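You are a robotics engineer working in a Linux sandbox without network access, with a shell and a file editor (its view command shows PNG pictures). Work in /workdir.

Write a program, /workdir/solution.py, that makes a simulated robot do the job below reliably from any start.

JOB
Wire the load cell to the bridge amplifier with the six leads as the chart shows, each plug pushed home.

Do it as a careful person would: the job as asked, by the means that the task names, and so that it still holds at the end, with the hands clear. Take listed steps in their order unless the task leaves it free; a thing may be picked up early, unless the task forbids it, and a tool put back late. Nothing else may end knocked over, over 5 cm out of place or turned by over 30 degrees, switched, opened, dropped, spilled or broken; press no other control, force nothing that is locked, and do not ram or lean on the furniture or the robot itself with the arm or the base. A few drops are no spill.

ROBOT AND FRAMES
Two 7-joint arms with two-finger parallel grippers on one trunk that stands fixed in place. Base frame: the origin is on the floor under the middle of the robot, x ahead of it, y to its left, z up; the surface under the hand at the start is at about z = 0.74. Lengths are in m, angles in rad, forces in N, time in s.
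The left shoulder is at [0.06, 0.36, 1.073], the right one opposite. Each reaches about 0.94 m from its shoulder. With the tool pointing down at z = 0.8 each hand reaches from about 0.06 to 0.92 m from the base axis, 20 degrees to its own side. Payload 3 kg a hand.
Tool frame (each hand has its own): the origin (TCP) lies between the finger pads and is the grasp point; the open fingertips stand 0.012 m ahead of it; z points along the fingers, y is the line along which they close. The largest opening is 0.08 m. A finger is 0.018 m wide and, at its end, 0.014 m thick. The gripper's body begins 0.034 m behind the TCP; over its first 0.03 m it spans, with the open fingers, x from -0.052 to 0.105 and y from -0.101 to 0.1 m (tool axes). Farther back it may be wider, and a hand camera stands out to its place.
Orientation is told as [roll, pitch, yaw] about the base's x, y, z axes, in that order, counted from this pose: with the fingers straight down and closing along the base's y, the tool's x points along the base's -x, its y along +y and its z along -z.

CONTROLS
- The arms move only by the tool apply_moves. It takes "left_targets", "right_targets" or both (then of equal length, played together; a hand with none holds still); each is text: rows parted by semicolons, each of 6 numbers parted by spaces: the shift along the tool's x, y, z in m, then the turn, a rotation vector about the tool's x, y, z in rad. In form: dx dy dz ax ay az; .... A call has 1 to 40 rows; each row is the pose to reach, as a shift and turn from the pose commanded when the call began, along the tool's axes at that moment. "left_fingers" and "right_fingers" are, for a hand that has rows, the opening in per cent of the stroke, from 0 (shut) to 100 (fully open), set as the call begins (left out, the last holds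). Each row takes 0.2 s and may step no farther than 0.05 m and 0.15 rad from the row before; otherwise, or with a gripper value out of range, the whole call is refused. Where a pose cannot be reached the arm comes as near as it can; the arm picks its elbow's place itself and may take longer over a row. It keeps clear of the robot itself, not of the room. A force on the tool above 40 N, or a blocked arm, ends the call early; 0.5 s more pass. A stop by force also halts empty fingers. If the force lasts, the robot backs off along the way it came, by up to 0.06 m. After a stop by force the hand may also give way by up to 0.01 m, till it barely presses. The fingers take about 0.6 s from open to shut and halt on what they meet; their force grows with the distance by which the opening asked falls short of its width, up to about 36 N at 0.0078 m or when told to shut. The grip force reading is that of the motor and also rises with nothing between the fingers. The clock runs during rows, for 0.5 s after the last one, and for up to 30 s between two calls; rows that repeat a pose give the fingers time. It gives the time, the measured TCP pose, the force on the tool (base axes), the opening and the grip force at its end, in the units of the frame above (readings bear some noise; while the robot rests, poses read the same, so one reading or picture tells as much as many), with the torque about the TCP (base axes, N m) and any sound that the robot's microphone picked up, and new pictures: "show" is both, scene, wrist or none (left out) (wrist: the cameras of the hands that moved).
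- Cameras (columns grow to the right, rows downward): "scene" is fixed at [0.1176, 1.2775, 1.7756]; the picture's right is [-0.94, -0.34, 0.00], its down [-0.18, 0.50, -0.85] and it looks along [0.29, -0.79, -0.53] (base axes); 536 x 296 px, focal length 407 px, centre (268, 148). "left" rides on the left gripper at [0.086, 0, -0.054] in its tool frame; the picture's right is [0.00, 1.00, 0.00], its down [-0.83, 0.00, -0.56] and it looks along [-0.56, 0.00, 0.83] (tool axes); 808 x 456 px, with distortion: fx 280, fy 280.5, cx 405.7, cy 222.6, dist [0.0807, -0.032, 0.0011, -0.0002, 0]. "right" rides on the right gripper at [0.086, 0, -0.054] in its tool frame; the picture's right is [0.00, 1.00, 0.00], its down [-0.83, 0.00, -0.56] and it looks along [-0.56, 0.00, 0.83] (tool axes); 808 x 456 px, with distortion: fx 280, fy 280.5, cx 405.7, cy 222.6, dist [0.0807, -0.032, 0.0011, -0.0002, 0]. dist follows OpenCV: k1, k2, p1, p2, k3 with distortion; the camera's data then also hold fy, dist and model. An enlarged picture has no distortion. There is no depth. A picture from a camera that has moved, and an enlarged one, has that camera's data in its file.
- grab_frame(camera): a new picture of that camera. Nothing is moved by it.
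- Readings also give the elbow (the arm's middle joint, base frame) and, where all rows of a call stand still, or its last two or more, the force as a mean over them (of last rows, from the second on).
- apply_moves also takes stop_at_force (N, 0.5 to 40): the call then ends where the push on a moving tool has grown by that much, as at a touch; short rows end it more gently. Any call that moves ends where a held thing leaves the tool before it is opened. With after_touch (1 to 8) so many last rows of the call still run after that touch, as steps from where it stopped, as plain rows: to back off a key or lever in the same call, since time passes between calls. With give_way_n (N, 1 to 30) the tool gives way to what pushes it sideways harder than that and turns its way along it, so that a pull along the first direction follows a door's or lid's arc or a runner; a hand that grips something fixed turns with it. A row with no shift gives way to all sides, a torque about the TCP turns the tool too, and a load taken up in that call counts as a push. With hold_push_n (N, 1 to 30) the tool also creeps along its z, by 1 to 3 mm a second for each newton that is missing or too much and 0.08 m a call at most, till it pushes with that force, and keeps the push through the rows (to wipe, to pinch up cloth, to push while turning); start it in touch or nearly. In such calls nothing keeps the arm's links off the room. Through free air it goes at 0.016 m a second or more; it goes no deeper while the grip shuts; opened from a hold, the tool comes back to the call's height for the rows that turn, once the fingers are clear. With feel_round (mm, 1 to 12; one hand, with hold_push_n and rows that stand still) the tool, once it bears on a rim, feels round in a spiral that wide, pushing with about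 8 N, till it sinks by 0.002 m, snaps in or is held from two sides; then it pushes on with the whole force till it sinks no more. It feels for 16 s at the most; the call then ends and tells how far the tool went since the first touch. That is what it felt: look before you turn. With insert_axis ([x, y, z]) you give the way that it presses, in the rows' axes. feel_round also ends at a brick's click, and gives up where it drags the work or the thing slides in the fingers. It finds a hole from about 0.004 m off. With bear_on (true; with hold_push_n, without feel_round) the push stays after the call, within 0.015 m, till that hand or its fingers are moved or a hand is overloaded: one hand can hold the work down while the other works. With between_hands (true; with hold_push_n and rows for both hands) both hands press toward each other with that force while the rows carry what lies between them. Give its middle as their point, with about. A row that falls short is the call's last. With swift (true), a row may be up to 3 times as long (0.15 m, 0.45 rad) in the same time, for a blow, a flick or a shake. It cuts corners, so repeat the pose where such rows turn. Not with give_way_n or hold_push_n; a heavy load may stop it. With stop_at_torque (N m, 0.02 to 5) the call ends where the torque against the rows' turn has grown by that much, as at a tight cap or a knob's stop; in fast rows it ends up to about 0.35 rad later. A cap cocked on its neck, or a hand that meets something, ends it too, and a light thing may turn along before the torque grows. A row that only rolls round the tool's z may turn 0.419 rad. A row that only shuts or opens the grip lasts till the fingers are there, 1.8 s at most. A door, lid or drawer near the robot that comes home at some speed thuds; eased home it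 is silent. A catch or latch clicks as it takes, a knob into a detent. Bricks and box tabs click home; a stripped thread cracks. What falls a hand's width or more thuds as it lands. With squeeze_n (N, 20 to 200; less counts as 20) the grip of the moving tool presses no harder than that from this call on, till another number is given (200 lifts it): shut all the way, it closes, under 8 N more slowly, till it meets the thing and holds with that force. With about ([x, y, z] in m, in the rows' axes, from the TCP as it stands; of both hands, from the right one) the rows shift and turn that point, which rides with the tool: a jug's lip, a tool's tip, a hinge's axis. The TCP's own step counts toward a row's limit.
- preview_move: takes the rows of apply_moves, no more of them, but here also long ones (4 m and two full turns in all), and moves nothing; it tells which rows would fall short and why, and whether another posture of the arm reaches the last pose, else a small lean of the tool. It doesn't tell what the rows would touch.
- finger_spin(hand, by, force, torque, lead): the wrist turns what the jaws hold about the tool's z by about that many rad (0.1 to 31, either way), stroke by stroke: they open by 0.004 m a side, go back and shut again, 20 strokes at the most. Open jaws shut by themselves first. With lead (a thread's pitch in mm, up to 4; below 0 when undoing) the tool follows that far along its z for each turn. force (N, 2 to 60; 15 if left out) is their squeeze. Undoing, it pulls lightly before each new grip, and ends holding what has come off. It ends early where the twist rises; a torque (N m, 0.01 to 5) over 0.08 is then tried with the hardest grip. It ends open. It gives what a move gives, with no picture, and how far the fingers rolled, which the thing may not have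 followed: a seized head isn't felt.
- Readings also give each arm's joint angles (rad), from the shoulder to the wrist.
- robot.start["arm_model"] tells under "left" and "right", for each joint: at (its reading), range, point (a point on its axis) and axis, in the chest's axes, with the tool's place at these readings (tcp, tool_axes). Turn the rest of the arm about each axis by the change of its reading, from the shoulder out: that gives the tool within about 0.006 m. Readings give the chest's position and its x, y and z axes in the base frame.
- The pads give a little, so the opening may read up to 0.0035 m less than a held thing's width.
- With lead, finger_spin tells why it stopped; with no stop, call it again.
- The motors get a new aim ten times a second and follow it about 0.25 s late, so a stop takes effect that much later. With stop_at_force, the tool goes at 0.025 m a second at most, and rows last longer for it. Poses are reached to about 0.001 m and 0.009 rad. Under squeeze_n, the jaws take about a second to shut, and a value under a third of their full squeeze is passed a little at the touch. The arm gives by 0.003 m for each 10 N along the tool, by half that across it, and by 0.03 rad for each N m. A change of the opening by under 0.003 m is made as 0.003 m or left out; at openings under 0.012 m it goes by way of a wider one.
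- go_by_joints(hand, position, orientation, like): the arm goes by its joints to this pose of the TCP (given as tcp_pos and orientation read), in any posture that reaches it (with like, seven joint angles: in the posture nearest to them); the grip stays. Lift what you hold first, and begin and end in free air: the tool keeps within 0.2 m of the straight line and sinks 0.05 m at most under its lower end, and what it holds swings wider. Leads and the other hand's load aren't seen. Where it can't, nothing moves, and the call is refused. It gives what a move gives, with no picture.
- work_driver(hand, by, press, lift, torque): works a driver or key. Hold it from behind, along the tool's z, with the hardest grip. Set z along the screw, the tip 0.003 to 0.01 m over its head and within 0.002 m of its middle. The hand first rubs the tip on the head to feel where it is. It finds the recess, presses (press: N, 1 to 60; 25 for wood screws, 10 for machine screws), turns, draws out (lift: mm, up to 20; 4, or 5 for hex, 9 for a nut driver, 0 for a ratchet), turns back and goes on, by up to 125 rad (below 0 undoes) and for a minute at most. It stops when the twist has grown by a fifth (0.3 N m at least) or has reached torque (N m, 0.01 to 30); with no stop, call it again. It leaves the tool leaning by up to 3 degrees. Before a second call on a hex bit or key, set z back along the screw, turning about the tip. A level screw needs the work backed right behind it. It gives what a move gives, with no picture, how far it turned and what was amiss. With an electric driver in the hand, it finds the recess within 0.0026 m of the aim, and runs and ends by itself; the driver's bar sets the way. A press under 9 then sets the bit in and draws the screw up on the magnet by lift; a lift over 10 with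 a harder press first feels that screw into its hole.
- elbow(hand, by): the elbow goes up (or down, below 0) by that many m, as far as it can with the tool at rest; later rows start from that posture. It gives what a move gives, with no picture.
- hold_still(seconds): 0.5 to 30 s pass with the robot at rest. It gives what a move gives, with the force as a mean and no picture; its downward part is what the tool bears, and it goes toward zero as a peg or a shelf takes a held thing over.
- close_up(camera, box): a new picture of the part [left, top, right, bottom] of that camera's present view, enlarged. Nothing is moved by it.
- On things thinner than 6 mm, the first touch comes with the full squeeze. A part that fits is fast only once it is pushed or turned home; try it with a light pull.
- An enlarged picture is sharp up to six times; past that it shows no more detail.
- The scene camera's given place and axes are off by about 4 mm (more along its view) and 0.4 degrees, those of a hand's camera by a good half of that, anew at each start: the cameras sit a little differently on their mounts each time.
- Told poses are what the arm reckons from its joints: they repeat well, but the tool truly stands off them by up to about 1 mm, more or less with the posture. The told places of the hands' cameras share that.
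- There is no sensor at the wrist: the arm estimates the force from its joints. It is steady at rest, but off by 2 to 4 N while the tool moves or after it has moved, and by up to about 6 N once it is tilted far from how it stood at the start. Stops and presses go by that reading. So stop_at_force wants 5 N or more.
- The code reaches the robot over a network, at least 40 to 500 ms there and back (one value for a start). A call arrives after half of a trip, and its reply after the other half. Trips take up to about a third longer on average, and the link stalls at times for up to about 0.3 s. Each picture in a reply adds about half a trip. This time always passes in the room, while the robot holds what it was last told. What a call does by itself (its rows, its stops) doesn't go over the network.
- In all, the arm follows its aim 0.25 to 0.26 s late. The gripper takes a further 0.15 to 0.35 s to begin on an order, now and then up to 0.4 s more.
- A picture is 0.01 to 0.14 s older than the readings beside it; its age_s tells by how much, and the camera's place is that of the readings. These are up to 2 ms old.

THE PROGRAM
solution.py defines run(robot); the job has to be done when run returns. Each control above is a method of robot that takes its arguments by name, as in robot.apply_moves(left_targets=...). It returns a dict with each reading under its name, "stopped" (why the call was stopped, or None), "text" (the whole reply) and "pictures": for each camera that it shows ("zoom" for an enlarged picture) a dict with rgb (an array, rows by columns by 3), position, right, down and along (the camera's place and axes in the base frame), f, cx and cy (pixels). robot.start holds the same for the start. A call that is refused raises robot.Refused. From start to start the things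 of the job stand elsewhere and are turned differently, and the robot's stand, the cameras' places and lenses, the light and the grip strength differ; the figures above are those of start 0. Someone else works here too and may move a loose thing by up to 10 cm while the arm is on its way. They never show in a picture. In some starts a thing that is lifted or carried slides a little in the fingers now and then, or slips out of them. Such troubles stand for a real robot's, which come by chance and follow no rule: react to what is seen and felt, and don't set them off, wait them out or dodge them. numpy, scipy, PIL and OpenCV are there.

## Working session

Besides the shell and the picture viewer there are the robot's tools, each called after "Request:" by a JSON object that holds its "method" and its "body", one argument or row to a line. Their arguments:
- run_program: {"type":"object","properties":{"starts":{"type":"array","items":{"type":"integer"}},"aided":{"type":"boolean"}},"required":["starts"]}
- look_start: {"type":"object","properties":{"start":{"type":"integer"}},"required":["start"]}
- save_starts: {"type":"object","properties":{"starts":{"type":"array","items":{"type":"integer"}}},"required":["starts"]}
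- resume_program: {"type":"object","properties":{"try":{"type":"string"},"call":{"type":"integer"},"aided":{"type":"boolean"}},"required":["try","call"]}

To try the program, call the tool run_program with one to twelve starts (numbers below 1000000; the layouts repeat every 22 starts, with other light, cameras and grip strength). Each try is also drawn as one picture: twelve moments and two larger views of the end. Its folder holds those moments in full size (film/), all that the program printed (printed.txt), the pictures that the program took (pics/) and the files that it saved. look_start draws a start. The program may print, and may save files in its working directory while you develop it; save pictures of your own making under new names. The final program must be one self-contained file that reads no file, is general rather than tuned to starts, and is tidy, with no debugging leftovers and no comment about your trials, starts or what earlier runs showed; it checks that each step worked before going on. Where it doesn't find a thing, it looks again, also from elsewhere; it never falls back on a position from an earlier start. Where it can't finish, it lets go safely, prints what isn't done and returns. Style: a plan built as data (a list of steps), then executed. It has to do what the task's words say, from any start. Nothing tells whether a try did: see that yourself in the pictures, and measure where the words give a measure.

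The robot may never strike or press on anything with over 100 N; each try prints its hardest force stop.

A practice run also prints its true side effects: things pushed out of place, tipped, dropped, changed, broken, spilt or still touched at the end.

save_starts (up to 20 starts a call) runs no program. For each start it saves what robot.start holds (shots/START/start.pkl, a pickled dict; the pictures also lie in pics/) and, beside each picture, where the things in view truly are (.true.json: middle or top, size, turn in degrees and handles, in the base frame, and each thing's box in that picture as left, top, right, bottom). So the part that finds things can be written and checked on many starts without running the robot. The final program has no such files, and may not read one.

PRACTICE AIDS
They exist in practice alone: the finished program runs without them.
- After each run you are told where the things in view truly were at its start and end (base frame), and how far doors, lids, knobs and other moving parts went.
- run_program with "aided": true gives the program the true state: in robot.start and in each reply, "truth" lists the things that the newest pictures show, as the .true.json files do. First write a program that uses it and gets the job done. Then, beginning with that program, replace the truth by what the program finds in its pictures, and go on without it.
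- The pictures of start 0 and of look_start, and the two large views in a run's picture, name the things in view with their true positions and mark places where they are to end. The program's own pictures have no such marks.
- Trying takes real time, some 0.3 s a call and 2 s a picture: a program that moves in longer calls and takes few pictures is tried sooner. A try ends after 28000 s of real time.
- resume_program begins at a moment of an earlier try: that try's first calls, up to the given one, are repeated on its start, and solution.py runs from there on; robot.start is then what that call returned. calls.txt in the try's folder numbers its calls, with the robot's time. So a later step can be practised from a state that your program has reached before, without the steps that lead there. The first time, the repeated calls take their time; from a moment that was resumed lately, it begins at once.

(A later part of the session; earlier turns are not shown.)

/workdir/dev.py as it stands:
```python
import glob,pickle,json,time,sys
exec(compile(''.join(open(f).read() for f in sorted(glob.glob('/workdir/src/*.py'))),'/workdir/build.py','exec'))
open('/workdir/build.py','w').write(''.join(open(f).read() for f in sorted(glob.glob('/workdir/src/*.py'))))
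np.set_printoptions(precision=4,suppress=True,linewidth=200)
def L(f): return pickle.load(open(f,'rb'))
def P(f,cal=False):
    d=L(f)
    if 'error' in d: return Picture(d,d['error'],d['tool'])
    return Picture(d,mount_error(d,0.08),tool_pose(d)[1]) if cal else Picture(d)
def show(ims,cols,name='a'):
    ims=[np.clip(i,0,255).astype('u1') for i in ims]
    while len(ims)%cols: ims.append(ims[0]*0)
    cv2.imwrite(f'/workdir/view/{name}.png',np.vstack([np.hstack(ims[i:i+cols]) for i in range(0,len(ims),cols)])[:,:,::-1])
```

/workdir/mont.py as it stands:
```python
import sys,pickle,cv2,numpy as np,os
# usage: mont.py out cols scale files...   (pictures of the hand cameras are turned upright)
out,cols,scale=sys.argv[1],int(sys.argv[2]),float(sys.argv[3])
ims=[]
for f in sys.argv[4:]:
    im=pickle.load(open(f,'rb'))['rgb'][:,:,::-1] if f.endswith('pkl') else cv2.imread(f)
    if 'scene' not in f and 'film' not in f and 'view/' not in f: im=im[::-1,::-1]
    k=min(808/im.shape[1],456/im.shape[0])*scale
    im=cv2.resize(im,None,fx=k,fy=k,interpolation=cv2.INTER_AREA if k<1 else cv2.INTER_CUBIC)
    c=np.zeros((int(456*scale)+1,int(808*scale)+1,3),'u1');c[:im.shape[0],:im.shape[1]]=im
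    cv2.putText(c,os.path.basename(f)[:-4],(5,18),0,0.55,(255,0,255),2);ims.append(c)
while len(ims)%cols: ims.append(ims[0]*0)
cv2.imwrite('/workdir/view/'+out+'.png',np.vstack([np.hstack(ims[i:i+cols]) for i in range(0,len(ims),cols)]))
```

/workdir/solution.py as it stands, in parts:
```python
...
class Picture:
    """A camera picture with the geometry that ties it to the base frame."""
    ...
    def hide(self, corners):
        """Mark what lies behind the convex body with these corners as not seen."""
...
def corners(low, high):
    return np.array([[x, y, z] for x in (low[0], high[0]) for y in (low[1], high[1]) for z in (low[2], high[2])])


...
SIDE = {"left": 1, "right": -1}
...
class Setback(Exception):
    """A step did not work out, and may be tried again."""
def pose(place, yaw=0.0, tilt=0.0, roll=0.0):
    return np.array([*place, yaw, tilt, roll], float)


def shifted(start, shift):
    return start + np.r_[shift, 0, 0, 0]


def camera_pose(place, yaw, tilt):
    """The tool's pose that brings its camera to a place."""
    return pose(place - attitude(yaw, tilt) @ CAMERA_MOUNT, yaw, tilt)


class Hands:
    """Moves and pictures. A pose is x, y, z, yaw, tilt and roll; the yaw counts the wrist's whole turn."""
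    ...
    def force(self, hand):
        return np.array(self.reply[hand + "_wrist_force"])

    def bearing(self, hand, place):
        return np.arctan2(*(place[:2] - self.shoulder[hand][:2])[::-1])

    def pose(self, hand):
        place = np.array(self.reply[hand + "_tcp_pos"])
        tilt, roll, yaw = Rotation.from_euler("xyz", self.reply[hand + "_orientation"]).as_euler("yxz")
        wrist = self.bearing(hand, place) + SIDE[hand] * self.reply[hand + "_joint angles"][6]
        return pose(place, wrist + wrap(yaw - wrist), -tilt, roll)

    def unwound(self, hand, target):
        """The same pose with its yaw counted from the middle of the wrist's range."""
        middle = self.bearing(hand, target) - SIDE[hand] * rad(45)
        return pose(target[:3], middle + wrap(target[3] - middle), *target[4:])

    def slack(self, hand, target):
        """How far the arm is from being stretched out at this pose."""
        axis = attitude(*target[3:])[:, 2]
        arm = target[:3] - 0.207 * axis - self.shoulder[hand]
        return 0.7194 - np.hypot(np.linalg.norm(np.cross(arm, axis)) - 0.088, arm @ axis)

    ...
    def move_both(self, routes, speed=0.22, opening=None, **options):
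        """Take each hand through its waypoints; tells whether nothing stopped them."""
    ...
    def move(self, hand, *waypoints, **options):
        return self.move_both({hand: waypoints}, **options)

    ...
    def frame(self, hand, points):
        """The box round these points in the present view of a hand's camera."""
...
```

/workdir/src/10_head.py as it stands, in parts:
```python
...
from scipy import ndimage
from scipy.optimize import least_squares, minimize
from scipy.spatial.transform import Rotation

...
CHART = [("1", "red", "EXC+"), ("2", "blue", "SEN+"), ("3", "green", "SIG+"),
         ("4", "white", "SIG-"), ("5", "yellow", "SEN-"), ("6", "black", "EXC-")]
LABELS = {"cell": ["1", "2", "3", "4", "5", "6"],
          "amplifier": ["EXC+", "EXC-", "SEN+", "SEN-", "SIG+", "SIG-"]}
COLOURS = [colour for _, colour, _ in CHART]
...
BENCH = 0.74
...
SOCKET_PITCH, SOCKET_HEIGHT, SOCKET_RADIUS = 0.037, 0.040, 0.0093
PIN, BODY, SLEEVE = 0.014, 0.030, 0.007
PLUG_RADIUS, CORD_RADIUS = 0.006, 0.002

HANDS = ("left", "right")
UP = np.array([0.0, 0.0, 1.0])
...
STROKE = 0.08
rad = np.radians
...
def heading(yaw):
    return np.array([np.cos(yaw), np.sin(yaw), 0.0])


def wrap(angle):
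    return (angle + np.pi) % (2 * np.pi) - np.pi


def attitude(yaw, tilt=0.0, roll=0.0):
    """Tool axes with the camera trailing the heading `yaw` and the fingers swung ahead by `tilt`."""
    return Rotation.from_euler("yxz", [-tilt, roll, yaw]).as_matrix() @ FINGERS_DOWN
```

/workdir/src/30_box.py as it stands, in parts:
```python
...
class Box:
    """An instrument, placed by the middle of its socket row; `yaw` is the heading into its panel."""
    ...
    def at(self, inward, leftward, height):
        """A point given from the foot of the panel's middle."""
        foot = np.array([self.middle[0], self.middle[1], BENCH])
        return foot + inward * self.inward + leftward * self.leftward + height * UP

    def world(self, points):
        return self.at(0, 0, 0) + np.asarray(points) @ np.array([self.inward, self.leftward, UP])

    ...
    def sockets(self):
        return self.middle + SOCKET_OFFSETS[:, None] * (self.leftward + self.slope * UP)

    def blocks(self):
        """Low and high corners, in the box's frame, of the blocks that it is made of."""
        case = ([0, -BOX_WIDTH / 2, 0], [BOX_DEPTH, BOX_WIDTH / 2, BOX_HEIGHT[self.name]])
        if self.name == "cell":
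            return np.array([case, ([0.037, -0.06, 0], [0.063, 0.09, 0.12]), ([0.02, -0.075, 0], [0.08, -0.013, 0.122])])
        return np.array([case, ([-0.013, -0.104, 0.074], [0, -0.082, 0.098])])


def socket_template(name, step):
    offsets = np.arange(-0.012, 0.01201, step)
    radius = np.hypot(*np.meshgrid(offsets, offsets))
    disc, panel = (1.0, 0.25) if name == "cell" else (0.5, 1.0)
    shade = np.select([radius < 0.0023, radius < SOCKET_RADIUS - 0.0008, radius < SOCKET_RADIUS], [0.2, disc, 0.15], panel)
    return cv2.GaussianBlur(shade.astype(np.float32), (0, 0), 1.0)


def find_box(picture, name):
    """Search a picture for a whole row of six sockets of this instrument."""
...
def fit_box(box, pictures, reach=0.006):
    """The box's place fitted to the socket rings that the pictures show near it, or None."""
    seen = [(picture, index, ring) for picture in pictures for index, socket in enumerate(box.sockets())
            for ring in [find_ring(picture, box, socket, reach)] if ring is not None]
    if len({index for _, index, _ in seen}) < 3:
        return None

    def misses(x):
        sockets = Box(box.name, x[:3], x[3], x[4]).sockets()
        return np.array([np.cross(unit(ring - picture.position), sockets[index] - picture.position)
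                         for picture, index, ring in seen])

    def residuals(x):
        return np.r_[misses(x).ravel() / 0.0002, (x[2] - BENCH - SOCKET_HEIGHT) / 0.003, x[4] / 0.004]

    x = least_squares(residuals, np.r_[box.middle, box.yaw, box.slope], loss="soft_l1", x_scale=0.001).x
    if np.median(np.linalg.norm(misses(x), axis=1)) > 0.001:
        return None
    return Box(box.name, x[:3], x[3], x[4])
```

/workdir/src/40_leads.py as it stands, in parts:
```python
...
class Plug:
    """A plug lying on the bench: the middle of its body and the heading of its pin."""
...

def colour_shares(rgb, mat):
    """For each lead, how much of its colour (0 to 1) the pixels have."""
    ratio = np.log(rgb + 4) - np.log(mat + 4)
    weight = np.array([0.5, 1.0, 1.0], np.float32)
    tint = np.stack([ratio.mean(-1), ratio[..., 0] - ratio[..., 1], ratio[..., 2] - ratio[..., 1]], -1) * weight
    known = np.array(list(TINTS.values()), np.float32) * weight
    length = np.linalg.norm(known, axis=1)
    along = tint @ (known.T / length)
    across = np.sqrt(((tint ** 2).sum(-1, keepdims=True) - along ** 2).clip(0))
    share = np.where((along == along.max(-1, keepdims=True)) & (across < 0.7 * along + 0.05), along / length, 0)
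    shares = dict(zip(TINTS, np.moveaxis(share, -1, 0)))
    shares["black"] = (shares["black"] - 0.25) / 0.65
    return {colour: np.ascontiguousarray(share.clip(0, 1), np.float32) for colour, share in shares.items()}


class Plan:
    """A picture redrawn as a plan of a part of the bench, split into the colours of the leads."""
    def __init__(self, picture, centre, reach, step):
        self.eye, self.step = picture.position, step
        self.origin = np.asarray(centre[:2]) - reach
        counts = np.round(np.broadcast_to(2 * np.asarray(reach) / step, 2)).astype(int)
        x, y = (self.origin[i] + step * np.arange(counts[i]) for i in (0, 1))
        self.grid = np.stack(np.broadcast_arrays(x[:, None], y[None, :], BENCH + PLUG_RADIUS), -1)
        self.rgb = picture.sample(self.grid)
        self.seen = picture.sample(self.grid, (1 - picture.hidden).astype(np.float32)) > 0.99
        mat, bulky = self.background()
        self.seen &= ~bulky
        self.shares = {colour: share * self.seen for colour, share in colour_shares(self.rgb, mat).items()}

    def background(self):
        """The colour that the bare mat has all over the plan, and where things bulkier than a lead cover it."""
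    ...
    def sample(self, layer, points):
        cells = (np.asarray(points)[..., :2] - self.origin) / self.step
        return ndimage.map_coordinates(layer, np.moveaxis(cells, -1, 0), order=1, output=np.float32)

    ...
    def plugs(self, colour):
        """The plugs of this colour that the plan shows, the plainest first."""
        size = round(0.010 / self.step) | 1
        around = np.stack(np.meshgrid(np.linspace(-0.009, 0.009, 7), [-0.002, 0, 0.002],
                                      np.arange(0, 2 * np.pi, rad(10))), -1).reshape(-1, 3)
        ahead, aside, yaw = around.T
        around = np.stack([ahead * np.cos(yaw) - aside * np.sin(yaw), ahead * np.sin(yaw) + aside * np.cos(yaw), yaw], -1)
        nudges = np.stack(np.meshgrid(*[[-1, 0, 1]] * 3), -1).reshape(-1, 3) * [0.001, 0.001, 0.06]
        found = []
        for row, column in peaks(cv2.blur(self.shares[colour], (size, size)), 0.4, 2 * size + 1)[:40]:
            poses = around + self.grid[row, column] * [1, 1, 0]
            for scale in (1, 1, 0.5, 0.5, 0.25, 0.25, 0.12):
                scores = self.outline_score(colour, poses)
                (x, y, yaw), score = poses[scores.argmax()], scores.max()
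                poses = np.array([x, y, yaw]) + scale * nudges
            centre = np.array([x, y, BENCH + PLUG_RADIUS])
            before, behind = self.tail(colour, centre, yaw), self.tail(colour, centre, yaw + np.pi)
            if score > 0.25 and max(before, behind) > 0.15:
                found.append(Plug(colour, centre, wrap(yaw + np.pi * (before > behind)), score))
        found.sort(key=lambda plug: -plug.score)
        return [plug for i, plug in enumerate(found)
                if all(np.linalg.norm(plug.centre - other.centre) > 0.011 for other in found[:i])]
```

Request:
{"method": "run_program", "body": {
  "starts": [2],
  "aided": true
}}

```text
start 2: the program ran to its end; ended at 32 s after 29 calls; force stops 0; side effects: lc blue lead a is still touched; picture: runs/014_start2/film.png
truly, at the start (base frame, m): red lead middle [0.674, 0.193, 0.742]; red plug middle [0.64, 0.331, 0.746], turned 26.0 degrees; red plug middle [0.686, 0.335, 0.746], turned -179.0 degrees; blue lead middle [0.546, -0.29, 0.742]; blue plug middle [0.544, -0.149, 0.746], turned 10.0 degrees; blue plug middle [0.589, -0.155, 0.746], turned 168.0 degrees; green lead middle [0.663, -0.084, 0.742]; green plug middle [0.62, 0.051, 0.746], turned -176.0 degrees; green plug middle [0.666, 0.058, 0.746], turned -177.0 degrees; white lead middle [0.651, -0.378, 0.742]; white plug middle [0.619, -0.24, 0.746], turned 180.0 degrees; white plug middle [0.665, -0.237, 0.746], turned 178.0 degrees; yellow lead middle [0.505, 0.222, 0.742]; yellow plug middle [0.437, 0.347, 0.746], turned -173.0 degrees; yellow plug middle [0.481, 0.362, 0.746], turned 25.0 degrees; black lead middle [0.481, -0.077, 0.742]
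truly, at the end (base frame, m): red lead middle [0.674, 0.193, 0.742]; blue lead middle [0.583, -0.076, 0.75]; blue plug middle [0.7, -0.101, 0.789], turned 99.0 degrees; blue plug middle [0.458, -0.175, 0.749], turned 45.0 degrees; green lead middle [0.663, -0.084, 0.742]; green plug middle [0.62, 0.051, 0.746], turned -176.0 degrees; green plug middle [0.666, 0.058, 0.746], turned -177.0 degrees; white lead middle [0.651, -0.378, 0.742]; white plug middle [0.619, -0.24, 0.746], turned 180.0 degrees; white plug middle [0.665, -0.237, 0.746], turned 178.0 degrees; yellow lead middle [0.505, 0.222, 0.742]; yellow plug middle [0.437, 0.347, 0.746], turned -173.0 degrees; yellow plug middle [0.481, 0.362, 0.746], turned 25.0 degrees; black lead middle [0.481, -0.077, 0.742]; black plug middle [0.478, 0.064, 0.746], turned 168.0 degrees; black plug middle [0.523, 0.058, 0.746], turned 162.0 degrees
Plug(colour='blue', centre=array([ 0.5422, -0.1519,  0.746 ]), yaw=np.float64(1.4562634015954634), score=np.float32(0.8666747))
0.0106 [ 0.0003 -0.0008 -0.0006  0.0022 -0.0013  0.0009]
right hand would fall short: row 3 (row 3: the arm is stretched; short by 0.259 m and 0.96 rad; no clear posture reaches the last pose from here)
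[([0.542, -0.147, 0.847], 90), ([0.591, -0.155, 0.746], 90)]
[([0.543, -0.148, 0.996], 90), ([0.598, -0.156, 0.746], 90)]
[([0.543, -0.148, 1.147], 90), ([0.598, -0.151, 0.752], 64)]
[([0.541, -0.148, 1.277], 90), ([0.491, -0.265, 0.81], 9)]
[([0.511, -0.2, 1.28], 90), ([0.476, -0.218, 0.805], 7)]
[([0.611, -0.148, 1.091], 90), ([0.465, -0.187, 0.748], 76)]
[([0.7, -0.101, 0.789], 90), ([0.458, -0.175, 0.749], 97)]
[ 0.0003 -0.0001  0.0001]
```

```bash
cd /workdir; python mont.py a 3 0.7 $(ls runs/014_start2/pics/*.png | grep -v 000_) runs/014_start2/film/$(ls runs/014_start2/film | sed -n 8p)
```

```text
(no output)
```

View /workdir/view/a.png

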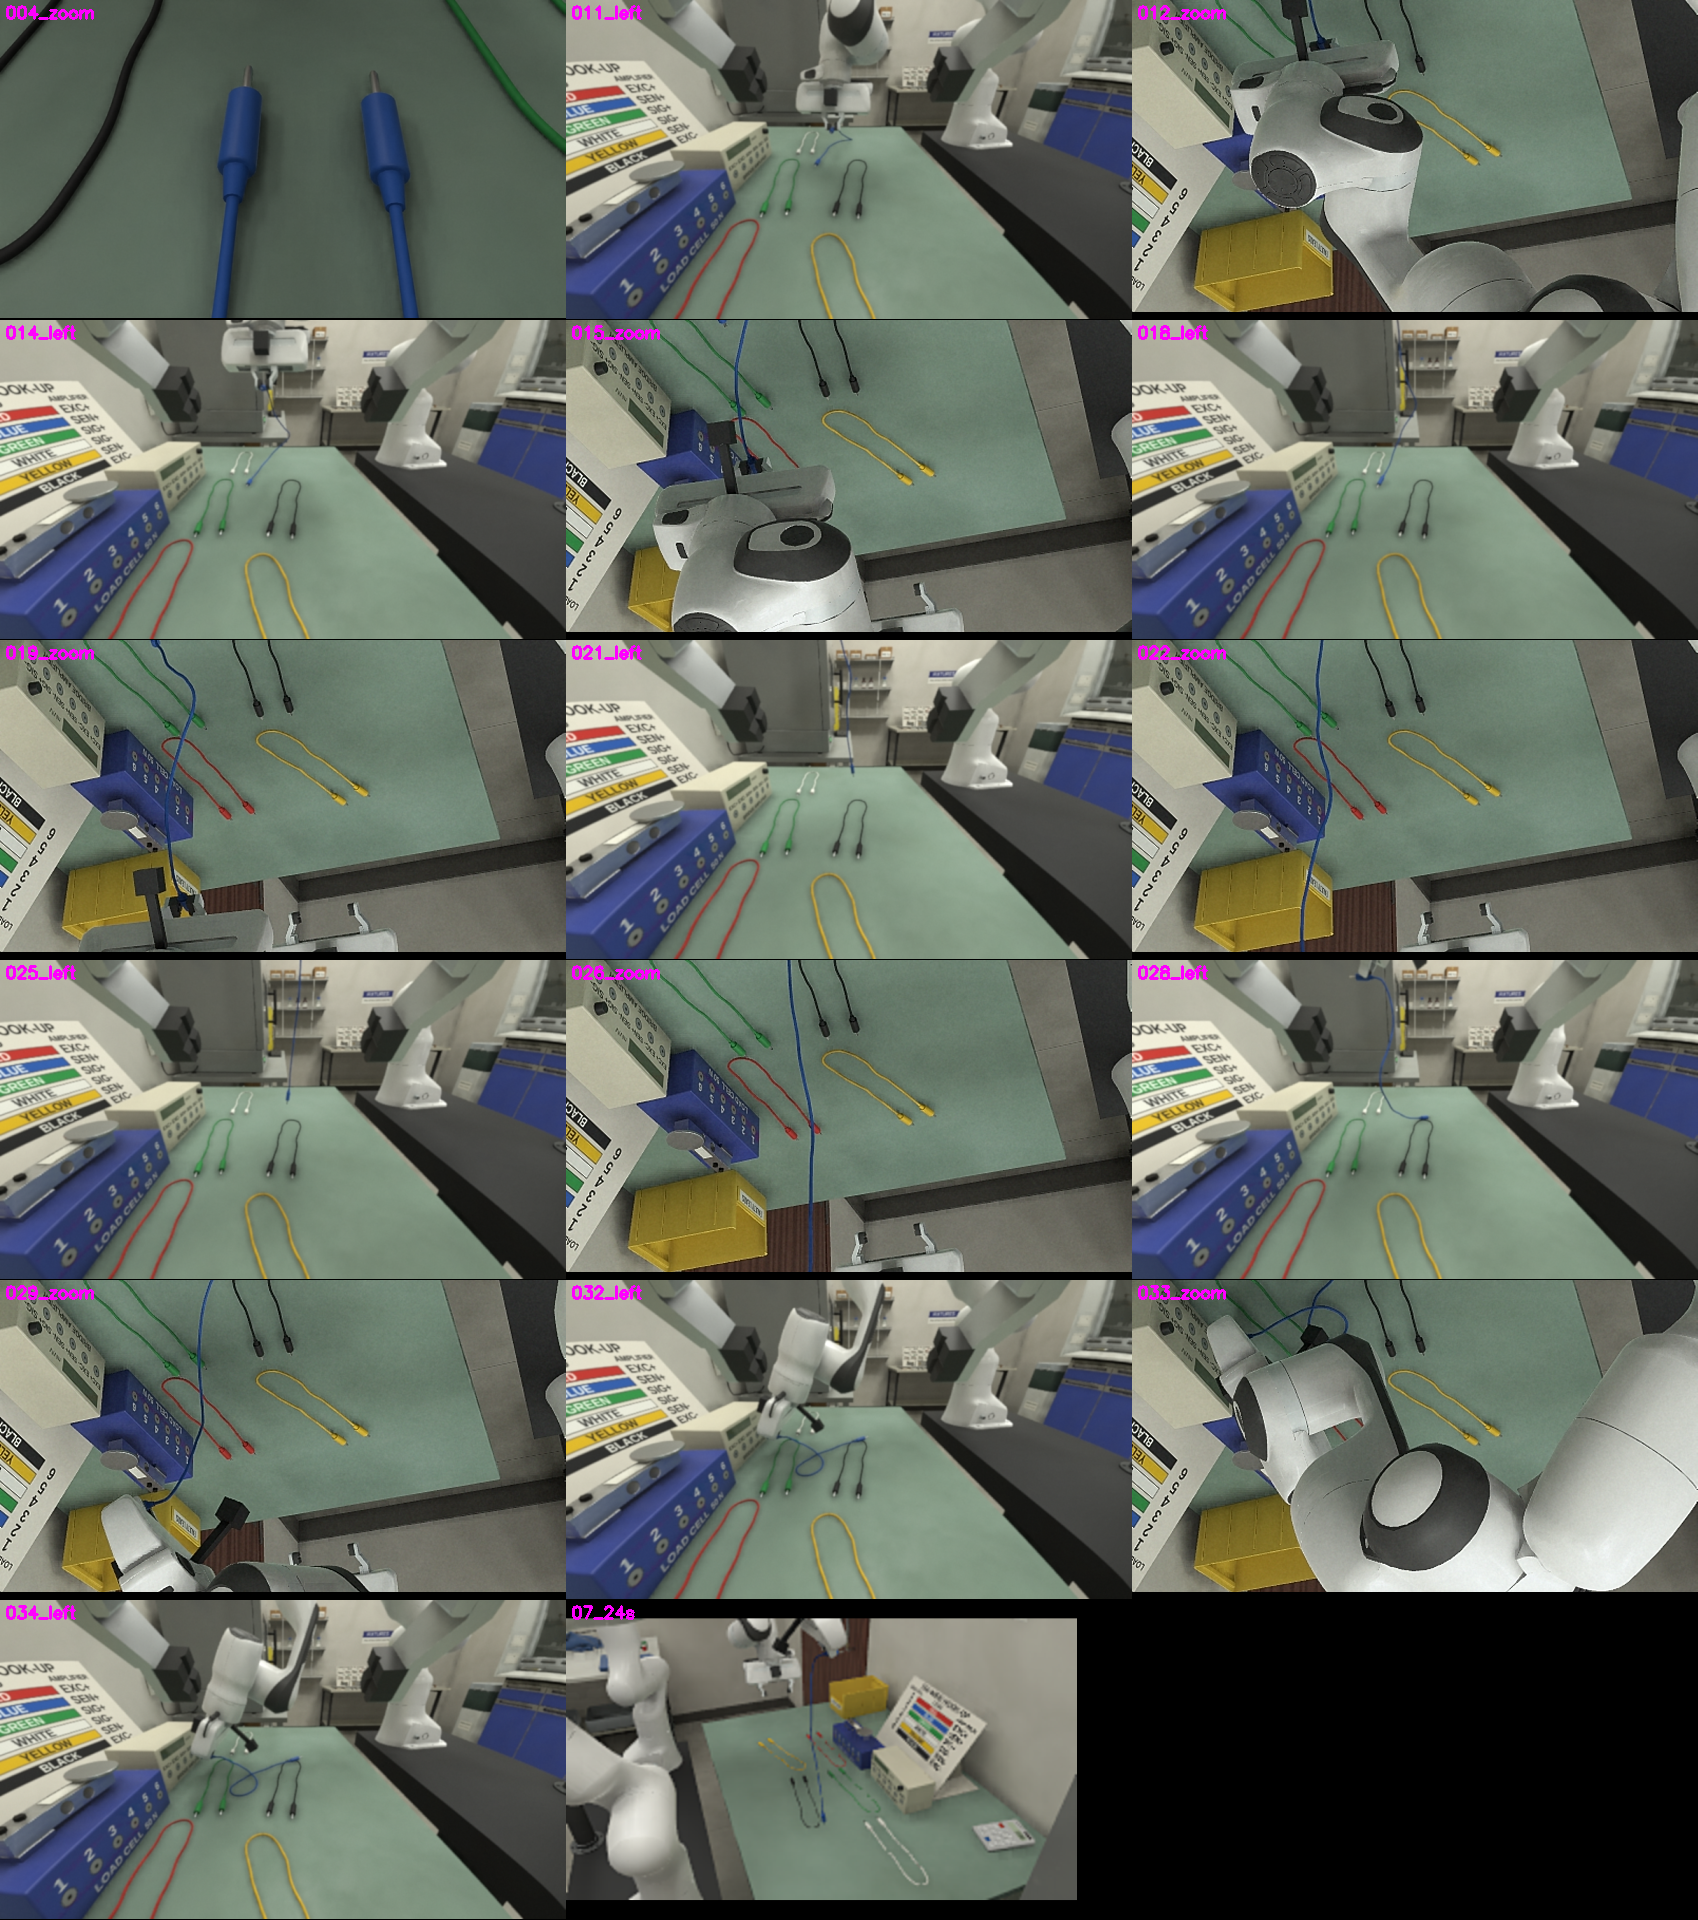

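```bash
cd /workdir
python - <<'E'
s=open('src/10_head.py').read()
s=s.replace("from scipy.spatial.transform","from scipy.sparse.csgraph import shortest_path\nfrom scipy.spatial.transform").replace("least_squares, minimize","least_squares")
s=s.replace("PLUG_RADIUS, CORD_RADIUS = 0.006, 0.002","PLUG_RADIUS, CORD_LENGTH = 0.006, 0.45")
open('src/10_head.py','w').write(s)
s=open('src/30_box.py').read()
s=s.replace('''

def socket_template''','''
    def distance(self, points):
        local = self.local(points)
        return np.min([np.linalg.norm(np.maximum(low - local, local - high).clip(0), axis=-1) for low, high in self.blocks()], 0)


def socket_template''',1)
open('src/30_box.py','w').write(s)
s=open('src/40_leads.py').read()
s=s.replace('''        mat, bulky = self.background()
''','''        self.slant = np.linalg.norm(self.grid[..., :2] - self.eye[:2], axis=-1) / (self.eye[2] - BENCH)
        self.seen &= self.slant < 1.6
        mat, bulky = self.background()
''')
s+='''class Survey:
    """What several plans of the whole bench show together."""

    def __init__(self, plans):
        self.plans, self.grid, self.step, self.sample = plans, plans[0].grid, plans[0].step, plans[0].sample
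        best = np.argmin([np.where(plan.seen, plan.slant, np.inf) for plan in plans], 0)
        self.seen = np.any([plan.seen for plan in plans], 0)
        self.shares = {colour: np.choose(best, [plan.shares[colour] for plan in plans]) for colour in COLOURS}

    def plugs(self, colour):
        found = sorted((plug for plan in self.plans for plug in plan.plugs(colour)), key=lambda plug: -plug.score)
        return distinct(found)

    def clutter(self, but=None):
        return np.max([share for colour, share in self.shares.items() if colour != but], 0)

    def cord(self, colour):
        """Points along a lead's cord, and the cord's heading at each."""
        share = cv2.GaussianBlur(self.shares[colour], (0, 0), 0.002 / self.step)
        dx, dy = np.gradient(share)
        (dxx, dxy), dyy = np.gradient(dx), np.gradient(dy, axis=1)
        cells = np.argwhere((share > 0.15) & (share > 0.93 * cv2.dilate(share, np.ones((3, 3), np.uint8))))
        _, picked = np.unique(cells // round(0.007 / self.step), axis=0, return_index=True)
        cells = tuple(cells[picked].T)
        return self.grid[cells], 0.5 * np.arctan2(2 * dxy[cells], dxx[cells] - dyy[cells])


def along_cord(start, points):
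    """The way from `start` to each point by short hops between points."""
    chain = np.r_[[start], points]
    hops = np.linalg.norm(chain[:, None] - chain[None], axis=-1)
    return shortest_path(np.where(hops < 0.022, hops, 0), indices=0)[1:]


'''
s=s.replace('''        found.sort(key=lambda plug: -plug.score)
        return [plug for i, plug in enumerate(found)
                if all(np.linalg.norm(plug.centre - other.centre) > 0.011 for other in found[:i])]
''','''        return distinct(found)
''').replace('''        found = sorted((plug for plan in self.plans for plug in plan.plugs(colour)), key=lambda plug: -plug.score)
        return distinct(found)
''','''        return distinct([plug for plan in self.plans for plug in plan.plugs(colour)])
''').replace('''def colour_shares(''','''def distinct(plugs):
    """The plugs from the plainest on, without those that were found twice."""
    kept = []
    for plug in sorted(plugs, key=lambda plug: -plug.score):
        if all(min(np.linalg.norm(plug.centre - other.at(d)) for d in (-0.02, -0.01, 0, 0.01)) > 0.009 for other in kept):
            kept.append(plug)
    return kept


def colour_shares(''')
open('src/40_leads.py','w').write(s)
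E
cat > src/60_grips.py <<'E'
# ---------------------------------------------------------------- where the hand can take hold

TILT = rad(25)              # leans the gripper's body away from the panels
GRIP_BEHIND = 0.006         # from the middle of a plug's body back to the tool's origin
GRIP_HEIGHT = 0.0098        # from a gripped plug's axis up to the tool's origin
TRAVEL = BENCH + 0.17       # height at which a hand clears the instruments


def cloud(low, high):
    axes = [np.linspace(a, b, int((b - a) / 0.012) + 2) for a, b in zip(low, high)]
    return np.stack(np.meshgrid(*axes), -1).reshape(-1, 3)


# Fingers, slide rail, body, connector and camera of a hand, in its tool frame.
HAND = np.concatenate([cloud([-0.01, -0.04, -0.034], [0.01, 0.04, 0.0]), cloud([-0.02, -0.1, -0.05], [0.02, 0.1, -0.034]),
                       cloud([-0.03, -0.103, -0.12], [0.03, 0.103, -0.06]), cloud([-0.052, -0.03, -0.12], [-0.03, 0.03, -0.043]),
                       cloud([0.075, -0.016, -0.08], [0.105, 0.016, -0.046])])


@dataclass
class Grip:
    """A way to take hold of a lead: `tail` is the length of cord from there to the plug that is meant."""
    hand: str
    pose: np.ndarray
    opening: float
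    plug: Plug
    cost: float
    tail: float = 0.0
    backward: bool = False


def lowest(tilt):
    """Height of the tool's origin with the fingertips just off the bench."""
    return BENCH + 0.012 * np.cos(tilt) + 0.009 * abs(np.sin(tilt)) + 0.0012


def plug_pose(plug, backward=False, tilt=TILT):
    place = plug.centre if backward else plug.at(-GRIP_BEHIND)
    return pose([*place[:2], lowest(tilt)], plug.yaw + np.pi * backward, tilt)


def socket_pose(box, index, gap):
    """The tool's pose with a well gripped plug's body `gap` short of the panel."""
    return pose(box.sockets()[index] - (gap + BODY / 2 + GRIP_BEHIND) * box.inward + GRIP_HEIGHT * UP, box.yaw, TILT)


def finger_ground(target, inner, opening):
    """The patches of bench on which the fingers come down and close."""
    ahead, aside = np.meshgrid(np.linspace(-0.010, 0.011, 12), np.linspace(inner, opening / 2 + 0.016, 10))
    aside = np.array([aside, -aside])
    return target[:3] + ahead[..., None] * heading(target[3]) + aside[..., None] * heading(target[3] + np.pi / 2)


class Planner:
    """Chooses grips and free spots from a survey."""

    def __init__(self, hands, boxes, survey, bench):
        self.hands, self.boxes, self.survey, self.bench = hands, boxes, survey, bench
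        self.clutter = survey.clutter()
        self.off_boxes = np.min([box.distance(survey.grid) for box in boxes.values()], 0)
        behind = survey.grid[..., 0] > min(box.middle[0] for box in boxes.values()) + 0.05
        self.off_others = ndimage.distance_transform_edt(bench | ~behind | (self.off_boxes < 0.04)) * survey.step

    def room(self, target):
        """The least gap between a hand at this pose and the things that stand on the bench."""
        points = target[:3] + HAND @ attitude(*target[3:]).T
        inside = points.clip(self.survey.grid[0, 0], self.survey.grid[-2, -2])
        return min(self.survey.sample(self.off_others, inside).min() - 0.008, *(box.distance(points).min() for box in self.boxes.values()))

    def strain(self, hand, target):
        """From 0 for an easy pose of the arm to 1 and more for one that it cannot be trusted to reach."""
        twist = abs(wrap(target[3] - self.hands.bearing(hand, target) + SIDE[hand] * rad(45)))
        return max((0.09 - self.hands.slack(hand, target)) / 0.08, (twist - rad(115)) / rad(40), 0)

    def plug_grips(self, plug, backward=False):
        grips = []
        for tilt in (TILT, 0.0) if backward else (TILT,):
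            target = plug_pose(plug, backward, tilt)
            litter = (self.survey.sample(self.clutter, finger_ground(target, 0.0105, 0.02)) > 0.35).mean()
            if self.room(target) > 0.004:
                grips += [Grip(hand, self.hands.unwound(hand, target), 0.02, plug,
                               self.strain(hand, target) + 30 * litter + backward, backward=backward)
                          for hand in HANDS if self.strain(hand, target) < 1]
        return grips

    def cord_grips(self, plug):
        points, yaws = self.survey.cord(plug.colour)
        others, grips = self.survey.clutter(but=plug.colour), []
        for point, yaw, tail in zip(points, yaws, along_cord(plug.centre, points)):
            if not 0.04 < tail < 0.33:
                continue
            for skew, opening in ((0, 0.016), (rad(35), 0.028), (rad(-35), 0.028)):
                for turn in (0, np.pi):
                    target = pose([*point[:2], lowest(rad(10))], yaw + skew + turn, rad(10))
                    litter = ((self.survey.sample(others, finger_ground(target, 0, opening)) > 0.35).mean()
                              + (self.survey.sample(self.clutter, finger_ground(target, opening / 2, opening)) > 0.35).mean())
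                    if self.room(target) > 0.005:
                        grips += [Grip(hand, self.hands.unwound(hand, target), opening, plug,
                                       1.5 + self.strain(hand, target) + 30 * litter + 5 * tail + abs(skew) / 2, tail)
                                  for hand in HANDS if self.strain(hand, target) < 1]
        return grips

    def free_spot(self, colour, near, within):
        """A bare place for a plug of this lead that both hands reach, at most `within` from `near`."""
        grid = self.survey.grid
        bare = self.bench & (cv2.blur(self.survey.clutter(but=colour), (3, 3)) < 0.25)
        space = ndimage.distance_transform_edt(bare) * self.survey.step
        away = np.linalg.norm(grid[..., :2] - near[:2], axis=-1)
        stretch = np.max([np.linalg.norm(grid[..., :2] - shoulder[:2], axis=-1) for shoulder in self.hands.shoulder.values()], 0)
        score = (space.clip(0, 0.07) - 0.03 * away - 3 * (away - within).clip(0) - 0.3 * (stretch - 0.68).clip(0)
                 - (0.19 - self.off_boxes).clip(0) - (0.45 - grid[..., 0]).clip(0))
        return grid[np.unravel_index(score.argmax(), score.shape)]


E
cat > src/70_job.py <<'E'
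# ---------------------------------------------------------------- the job

# Places (x, y to the hand's own side, z) and tilts from which the hands' cameras survey the bench.
LOOKOUTS = [((0.58, 0.23, 1.15), rad(-20)), ((0.47, 0.27, 1.12), rad(-25)), ((0.64, 0.34, 1.08), rad(-10))]


class Job:
    def __init__(self, robot):
        self.hands = Hands(robot)
        self.boxes = {}
        self.bench = None
        self.seated = set()

    def socket(self, colour, name):
        """Index of the socket that the chart gives a lead on this instrument."""
        cell, _, amplifier = CHART[COLOURS.index(colour)]
        return LABELS[name].index(cell if name == "cell" else amplifier)

    def open_ends(self, colour):
        return [name for name in LABELS if (colour, name) not in self.seated]

    # ---- moving

    def route(self, hand, target):
        """Waypoints that bring a hand to a pose over everything on the bench."""
        start = self.hands.pose(hand)
        return [shifted(end, max(TRAVEL - end[2], 0) * UP) for end in (start, target)] + [target]

    def travel(self, targets, **options):
        if not self.hands.move_both({hand: self.route(hand, target) for hand, target in targets.items()}, **options):
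            raise Setback("a move was stopped: " + self.hands.reply["stopped"])
        for hand, target in targets.items():
            miss = self.hands.pose(hand) - target
            if np.linalg.norm(miss[:3]) > 0.01 or abs(miss[3:]).max() > 0.06:
                raise Setback(f"the {hand} arm fell short")

    def stand(self, place, tilt):
        self.travel({hand: camera_pose(np.multiply(place, [1, SIDE[hand], 1]), 0, tilt) for hand in HANDS}, opening=STROKE)

    # ---- looking

    def picture(self, hand, around=None):
        picture = self.hands.picture(hand, around)
        for box in self.boxes.values():
            for low, high in box.blocks():
                picture.hide(box.world(corners(low - 0.001, high + 0.001)))
        return picture

    def find_instruments(self):
        for place in ((0.52, 0.17, 0.93), (0.48, 0.22, 0.95), (0.56, 0.15, 0.92)):
            self.stand(place, TILT)
            pictures = [self.hands.picture(hand) for hand in HANDS]
            for name, picture in zip(LABELS, pictures):
                rough = find_box(picture, name) or self.boxes.get(name)
                box = rough and fit_box(rough, [picture])
                if box:
                    self.boxes[name] = box
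            if len(self.boxes) == len(LABELS):
                return
        raise Setback("the instruments were not found")

    def plans(self, lookout):
        self.stand(*lookout)
        return [Plan(self.picture(hand), (0.62, 0.0), (0.36, 0.72), 0.0015) for hand in HANDS]

    def map_bench(self):
        self.bench = Survey([plan for lookout in LOOKOUTS[::-1] for plan in self.plans(lookout)]).seen

    def loose_plugs(self, survey, colour):
        plugs = [plug for plug in survey.plugs(colour) if plug.score > 0.33]
        for name, box in self.boxes.items():
            if (colour, name) in self.seated:
                body = box.sockets()[self.socket(colour, name)] - BODY / 2 * box.inward
                shadows = [plan.eye + (body - plan.eye) * (plan.eye[2] - BENCH) / (plan.eye[2] - body[2]) for plan in survey.plans]
                plugs = [plug for plug in plugs if np.linalg.norm(shadows - plug.centre, axis=1).min() > 0.018]
        return plugs[:len(self.open_ends(colour))]

    def find_lead(self, colour):
        """Survey the bench, from more and more places, till the lead's loose plugs are seen."""
        plans, wanted = [], len(self.open_ends(colour))
        for lookout in LOOKOUTS:
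            plans += self.plans(lookout)
            survey = Survey(plans)
            plugs = self.loose_plugs(survey, colour)
            if len(plugs) == wanted and plugs[-1].score > 0.47:
                break
        if not plugs:
            raise Setback(f"no loose {colour} plug is in sight")
        return Planner(self.hands, self.boxes, survey, self.bench), plugs

    # ---- taking hold and letting go

    def aim(self, grip):
        """The grip's pose, corrected by a close look from over it."""
        middle = grip.pose[:3] * [1, 1, 0] + BENCH * UP
        plan = Plan(self.picture(grip.hand, middle + corners([-0.06, -0.06, 0], [0.06, 0.06, 0])), middle, 0.06, 0.0005)
        if grip.tail:
            points, _ = Survey([plan]).cord(grip.plug.colour)
            aside = heading(grip.pose[3] + np.pi / 2)
            near = points[(abs((points - middle) @ heading(grip.pose[3])) < 0.007) & (abs((points - middle) @ aside) < 0.012)]
            if len(near):
                return shifted(grip.pose, np.median((near - middle) @ aside) * aside)
        else:
            for plug in plan.plugs(grip.plug.colour):
                if np.linalg.norm(plug.centre - grip.plug.centre) < 0.012 and abs(wrap(plug.yaw - grip.plug.yaw)) < rad(20):
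                    return self.hands.unwound(grip.hand, plug_pose(plug, grip.backward, grip.pose[4]))
        raise Setback(f"the {grip.plug.colour} lead is not where it was seen")

    def take(self, grip):
        hands, hand = self.hands, grip.hand
        self.travel({hand: shifted(grip.pose, 0.125 * UP + 0.015 * heading(grip.pose[3]))}, opening=grip.opening)
        target = self.aim(grip)
        hands.move(hand, shifted(target, 0.09 * UP), shifted(target, 0.012 * UP), speed=0.1)
        hands.move(hand, target, speed=0.015, stop_at_force=6)
        hands.move(hand, opening=0)
        least, most = (0.001, 0.0055) if grip.tail else (0.009, 0.0125)
        if not least < hands.opening(hand) < most:
            hands.move(hand, opening=grip.opening)
            raise Setback(f"the fingers did not close on the {grip.plug.colour} lead alone")

    def let_go(self, hand):
        self.hands.move(hand, opening=0.02)
        self.hands.move(hand, shifted(self.hands.pose(hand), 0.04 * UP), speed=0.08)

    def lay_aside(self, planner, grip):
        """Bring the plug of the held lead to a free spot and let go."""
        hands, hand, colour = self.hands, grip.hand, grip.plug.colour
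        anchors = [self.boxes[name].sockets()[self.socket(colour, name)] for name in LABELS if (colour, name) in self.seated]
        hang = grip.tail + 0.05 if grip.tail else 0.0
        leash = np.sqrt(max((CORD_LENGTH - 0.04 - grip.tail) ** 2 - max(hang - SOCKET_HEIGHT, 0.13) ** 2, 0.01))
        spot = planner.free_spot(colour, *((anchors[0], leash) if anchors else (grip.plug.centre, 1.0)))
        start = hands.pose(hand)
        yaw = start[3] if grip.tail else np.pi * grip.backward
        over = hands.unwound(hand, pose([*spot[:2], max(TRAVEL, BENCH + hang)], yaw, start[4]))
        down = pose([*spot[:2], lowest(over[4]) + 0.001], *over[3:])
        if grip.tail:
            ways = [shifted(down, 0.8 * grip.tail * heading(over[3] + turn) + 0.01 * UP) for turn in rad([90, -90, 45, -45, 135, -135])]
            down = next((way for way in ways if planner.room(way) > 0.01 and planner.strain(hand, way) < 1
                         and all(np.linalg.norm(way[:3] - anchor) < CORD_LENGTH - grip.tail for anchor in anchors)), down)
        log("lay aside", spot, down)
        hands.move(hand, shifted(start, (over[2] - start[2]) * UP), over, speed=0.12)
        hands.move(hand, shifted(down, 0.02 * UP), speed=0.1)
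        hands.move(hand, down, speed=0.02, stop_at_force=6)
        self.let_go(hand)

    # ---- plugging in

    def insert(self, hand, colour, name):
        hands, index = self.hands, self.socket(colour, name)
        self.travel({hand: shifted(socket_pose(self.boxes[name], index, PIN + 0.025), 0.04 * UP)}, speed=0.15)
        box = fit_box(self.boxes[name], [hands.picture(hand)])
        if not box:
            raise Setback(f"the {name} is not where it was seen")
        log("box", box.middle - self.boxes[name].middle, np.degrees(box.yaw - self.boxes[name].yaw))
        self.boxes[name] = box
        hands.move(hand, shifted(socket_pose(box, index, PIN + 0.008), 0.02 * UP), socket_pose(box, index, PIN + 0.006), speed=0.05)
        here = hands.pose(hand)
        hands.picture(hand, here[:3] + corners([0, -0.03, -0.015], [0, 0.03, 0.03]) @ attitude(*here[3:]).T)
        hands.heard, rest = "", hands.force(hand)
        for gap in (0.008, 0.002, 0, -0.001, -0.002, -0.003, -0.004):
            hands.move(hand, socket_pose(box, index, gap), speed=0.008, stop_at_force=12)
            log("  push", gap, (socket_pose(box, index, 0) - hands.pose(hand))[:3], hands.force(hand) - rest, hands.heard, hands.reply["stopped"])
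            if "snap" in hands.heard:
                self.seated.add((colour, name))
                return self.let_go(hand)
            if (rest - hands.force(hand)) @ box.inward > 13 or hands.reply["stopped"]:
                break
        hands.move(hand, socket_pose(box, index, PIN + 0.012), speed=0.02)
        raise Setback(f"the {colour} plug did not go home")

    def connect(self, colour):
        """Plug in both ends of a lead."""
        for _ in range(7):
            ends = self.open_ends(colour)
            if not ends:
                return
            planner, plugs = self.find_lead(colour)
            grips = [[grip for grip in planner.plug_grips(plug) if grip.cost < 2] for plug in plugs]
            options = [(grip.cost + strain, grip, name) for grip in sum(grips, []) for name in ends
                       for strain in [planner.strain(grip.hand, socket_pose(self.boxes[name], self.socket(colour, name), 0))] if strain < 1]
            log(colour, plugs, [len(g) for g in grips])
            if options and all(grips):
                _, grip, name = min(options, key=lambda option: option[0])
                log("direct", name, grip)
                self.take(grip)
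                try:
                    self.insert(grip.hand, colour, name)
                except Setback:
                    self.lay_aside(planner, grip)
                    raise
            else:
                plug = plugs[int(np.argmin([len(found) for found in grips]))]
                ways = planner.plug_grips(plug) + planner.plug_grips(plug, backward=True) + planner.cord_grips(plug)
                if not ways:
                    raise Setback(f"no hand can get at the {colour} lead")
                grip = min(ways, key=lambda way: way.cost)
                log("relocate", grip)
                self.take(grip)
                self.lay_aside(planner, grip)
        raise Setback(f"the {colour} lead did not come to lie handy")


def run(robot):
    job = Job(robot)
    plan = [(job.find_instruments,), (job.map_bench,)]
    plan += [(job.connect, colour) for colour in ("green", "white", "red", "blue", "yellow", "black")]
    for step, *arguments in plan:
        for _ in range(3):
            try:
                step(*arguments)
                break
            except Setback as setback:
                print(setback)
    print(len(job.seated), "seated")
E
cat > devtail.py <<'E'


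import time as _time, pickle as _pickle, builtins as _b
np.set_printoptions(precision=4, suppress=True, linewidth=200, legacy='1.25')
_T0=_time.time(); _S={'n':0,'t':0,'pics':0}; _F=open('log.txt','w')
def log(*a):
    _b.print(f"[{_S['n']} {_S['t']:.0f}s]",*[round(float(v),4) if isinstance(v,(float,np.floating)) else v for v in a],file=_F,flush=True)
def print(*a):
    log('PRINT',*a); _b.print(f"[{_S['n']}]",*a)
Plug.__repr__=lambda p:f"<{p.colour} {p.centre[0]:.3f},{p.centre[1]:.3f} {np.degrees(p.yaw):.0f}d s{p.score:.2f}>"
Grip.__repr__=lambda g:f"<{g.hand} {g.pose[0]:.3f},{g.pose[1]:.3f} {np.degrees(g.pose[3]):.0f}d/{np.degrees(g.pose[4]):.0f} cost {g.cost:.2f} tail {g.tail:.2f} {'back' if g.backward else ''}>"
class _Proxy:
    def __init__(s,r): s.r=r; s.start=r.start; s.Refused=r.Refused
    def __getattr__(s,k):
        f=getattr(s.r,k)
        def g(**kw):
            o=f(**kw); _S['n']+=1; _S['t']=o.get('time',_S['t']); _S['last']=o
            h=[l for l in o['text'].splitlines() if l.startswith('heard')]
            if o.get('stopped') or (h and 'snap' not in h[0]): log('   !',o.get('stopped'),h)
            return o
        return g
_picture=Hands.picture
def _pic(s,hand,around=None):
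    p=_picture(s,hand,around); d=dict(p.__dict__); d['rgb']=cv2.imencode('.png',d['rgb'].astype('u1'))[1]; d['hidden']=cv2.imencode('.png',d['hidden'])[1]
    d.update(hand=hand,pose=s.pose(hand),opening=s.opening(hand),truth=_S['last'].get('truth'),boxes={k:dict(v.__dict__) for k,v in _S['job'].boxes.items()},seated=set(_S['job'].seated))
    import sys; fr=sys._getframe(1)
    while fr.f_code.co_name in ('picture','<listcomp>','<dictcomp>'): fr=fr.f_back
    _pickle.dump(d,open(f"p{_S['n']:04d}_{fr.f_code.co_name}_{hand[0]}{'' if around is None else 'z'}.pk",'wb'))
    return p
Hands.picture=_pic
_init=Job.__init__
def _ji(s,r): _S['job']=s; _init(s,r)
Job.__init__=_ji
_run=run
def run(robot):
    try: _run(_Proxy(robot))
    finally: log('real',_time.time()-_T0,'cpu',_time.process_time())
E
cat >> dev.py <<'E'
def Q(f):
    d=L(f);p=Picture.__new__(Picture);p.__dict__.update(d);p.rgb=cv2.imdecode(d['rgb'],1).astype('f4');p.hidden=cv2.imdecode(d['hidden'],0)
    p.boxes={k:Box(**v) for k,v in d['boxes'].items()};p.file=f;return p
def log(*a): print(*a)
Plug.__repr__=lambda p:f"<{p.colour} {p.centre[0]:.3f},{p.centre[1]:.3f} {np.degrees(p.yaw):.0f}d s{p.score:.2f}>"
E
sed -i "s|    im=pickle.load(open(f,'rb'))\['rgb'\]\[:,:,::-1\] if f.endswith('pkl') else cv2.imread(f)|    im=pickle.load(open(f,'rb'))['rgb'][:,:,::-1] if f.endswith('pkl') else cv2.imdecode(pickle.load(open(f,'rb'))['rgb'],1)[:,:,::-1] if f.endswith('pk') else cv2.imread(f)|" mont.py
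cat > mk.sh <<'E'
#!/bin/sh
# dev build: src + optional experiment + logging tail
cd /workdir; cat src/*.py $1 devtail.py > solution.py; python -m py_compile solution.py
E
chmod +x mk.sh; ./mk.sh
```

```text
(no output)
```

Request:
{"method": "run_program", "body": {
  "starts": [2],
  "aided": true
}}

```text
start 2: the program ran to its end; ended at 505 s after 288 calls; force stops 0; side effects: none; picture: runs/015_start2/film.png
truly, at the start (base frame, m): red lead middle [0.674, 0.193, 0.742]; red plug middle [0.64, 0.331, 0.746], turned 26.0 degrees; red plug middle [0.686, 0.335, 0.746], turned -179.0 degrees; blue lead middle [0.546, -0.29, 0.742]; blue plug middle [0.544, -0.149, 0.746], turned 10.0 degrees; blue plug middle [0.589, -0.155, 0.746], turned 168.0 degrees; green lead middle [0.663, -0.084, 0.742]; green plug middle [0.62, 0.051, 0.746], turned -176.0 degrees; green plug middle [0.666, 0.058, 0.746], turned -177.0 degrees; white lead middle [0.651, -0.378, 0.742]; white plug middle [0.619, -0.24, 0.746], turned 180.0 degrees; white plug middle [0.665, -0.237, 0.746], turned 178.0 degrees; yellow lead middle [0.505, 0.222, 0.742]; yellow plug middle [0.437, 0.347, 0.746], turned -173.0 degrees; yellow plug middle [0.481, 0.362, 0.746], turned 25.0 degrees; black lead middle [0.481, -0.077, 0.742]
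truly, at the end (base frame, m): red lead middle [0.534, -0.157, 0.76]; red plug middle [0.624, -0.07, 0.746], turned 174.0 degrees; red plug middle [0.575, -0.107, 0.746], turned -139.0 degrees; blue lead middle [0.547, -0.291, 0.742]; blue plug middle [0.544, -0.149, 0.746], turned 172.0 degrees; blue plug middle [0.589, -0.155, 0.746], turned -6.0 degrees; green lead middle [0.484, -0.156, 0.749]; green plug middle [0.44, -0.289, 0.746], turned 29.0 degrees; green plug middle [0.563, -0.038, 0.746], turned -64.0 degrees; white lead middle [0.566, 0.175, 0.756]; white plug middle [0.714, 0.131, 0.78], turned -86.0 degrees; white plug middle [0.387, 0.148, 0.746], turned -89.0 degrees; yellow lead middle [0.504, 0.222, 0.742]; yellow plug middle [0.437, 0.347, 0.746], turned -172.0 degrees; yellow plug middle [0.481, 0.362, 0.746], turned 31.0 degrees; black lead middle [0.478, -0.08, 0.742]
[45] the green plug did not go home
[65] the green plug did not go home
[143] the green plug did not go home
[201] the fingers did not close on the white lead alone
[210] the fingers did not close on the white lead alone
[219] the fingers did not close on the white lead alone
[251] the red plug did not go home
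[278] the left arm fell short
[279] the left arm fell short
[280] the left arm fell short
[281] the left arm fell short
[282] the left arm fell short
[283] the left arm fell short
[284] the left arm fell short
[285] the left arm fell short
[286] the left arm fell short
[287] the left arm fell short
[288] the left arm fell short
[288] 1 seated
```

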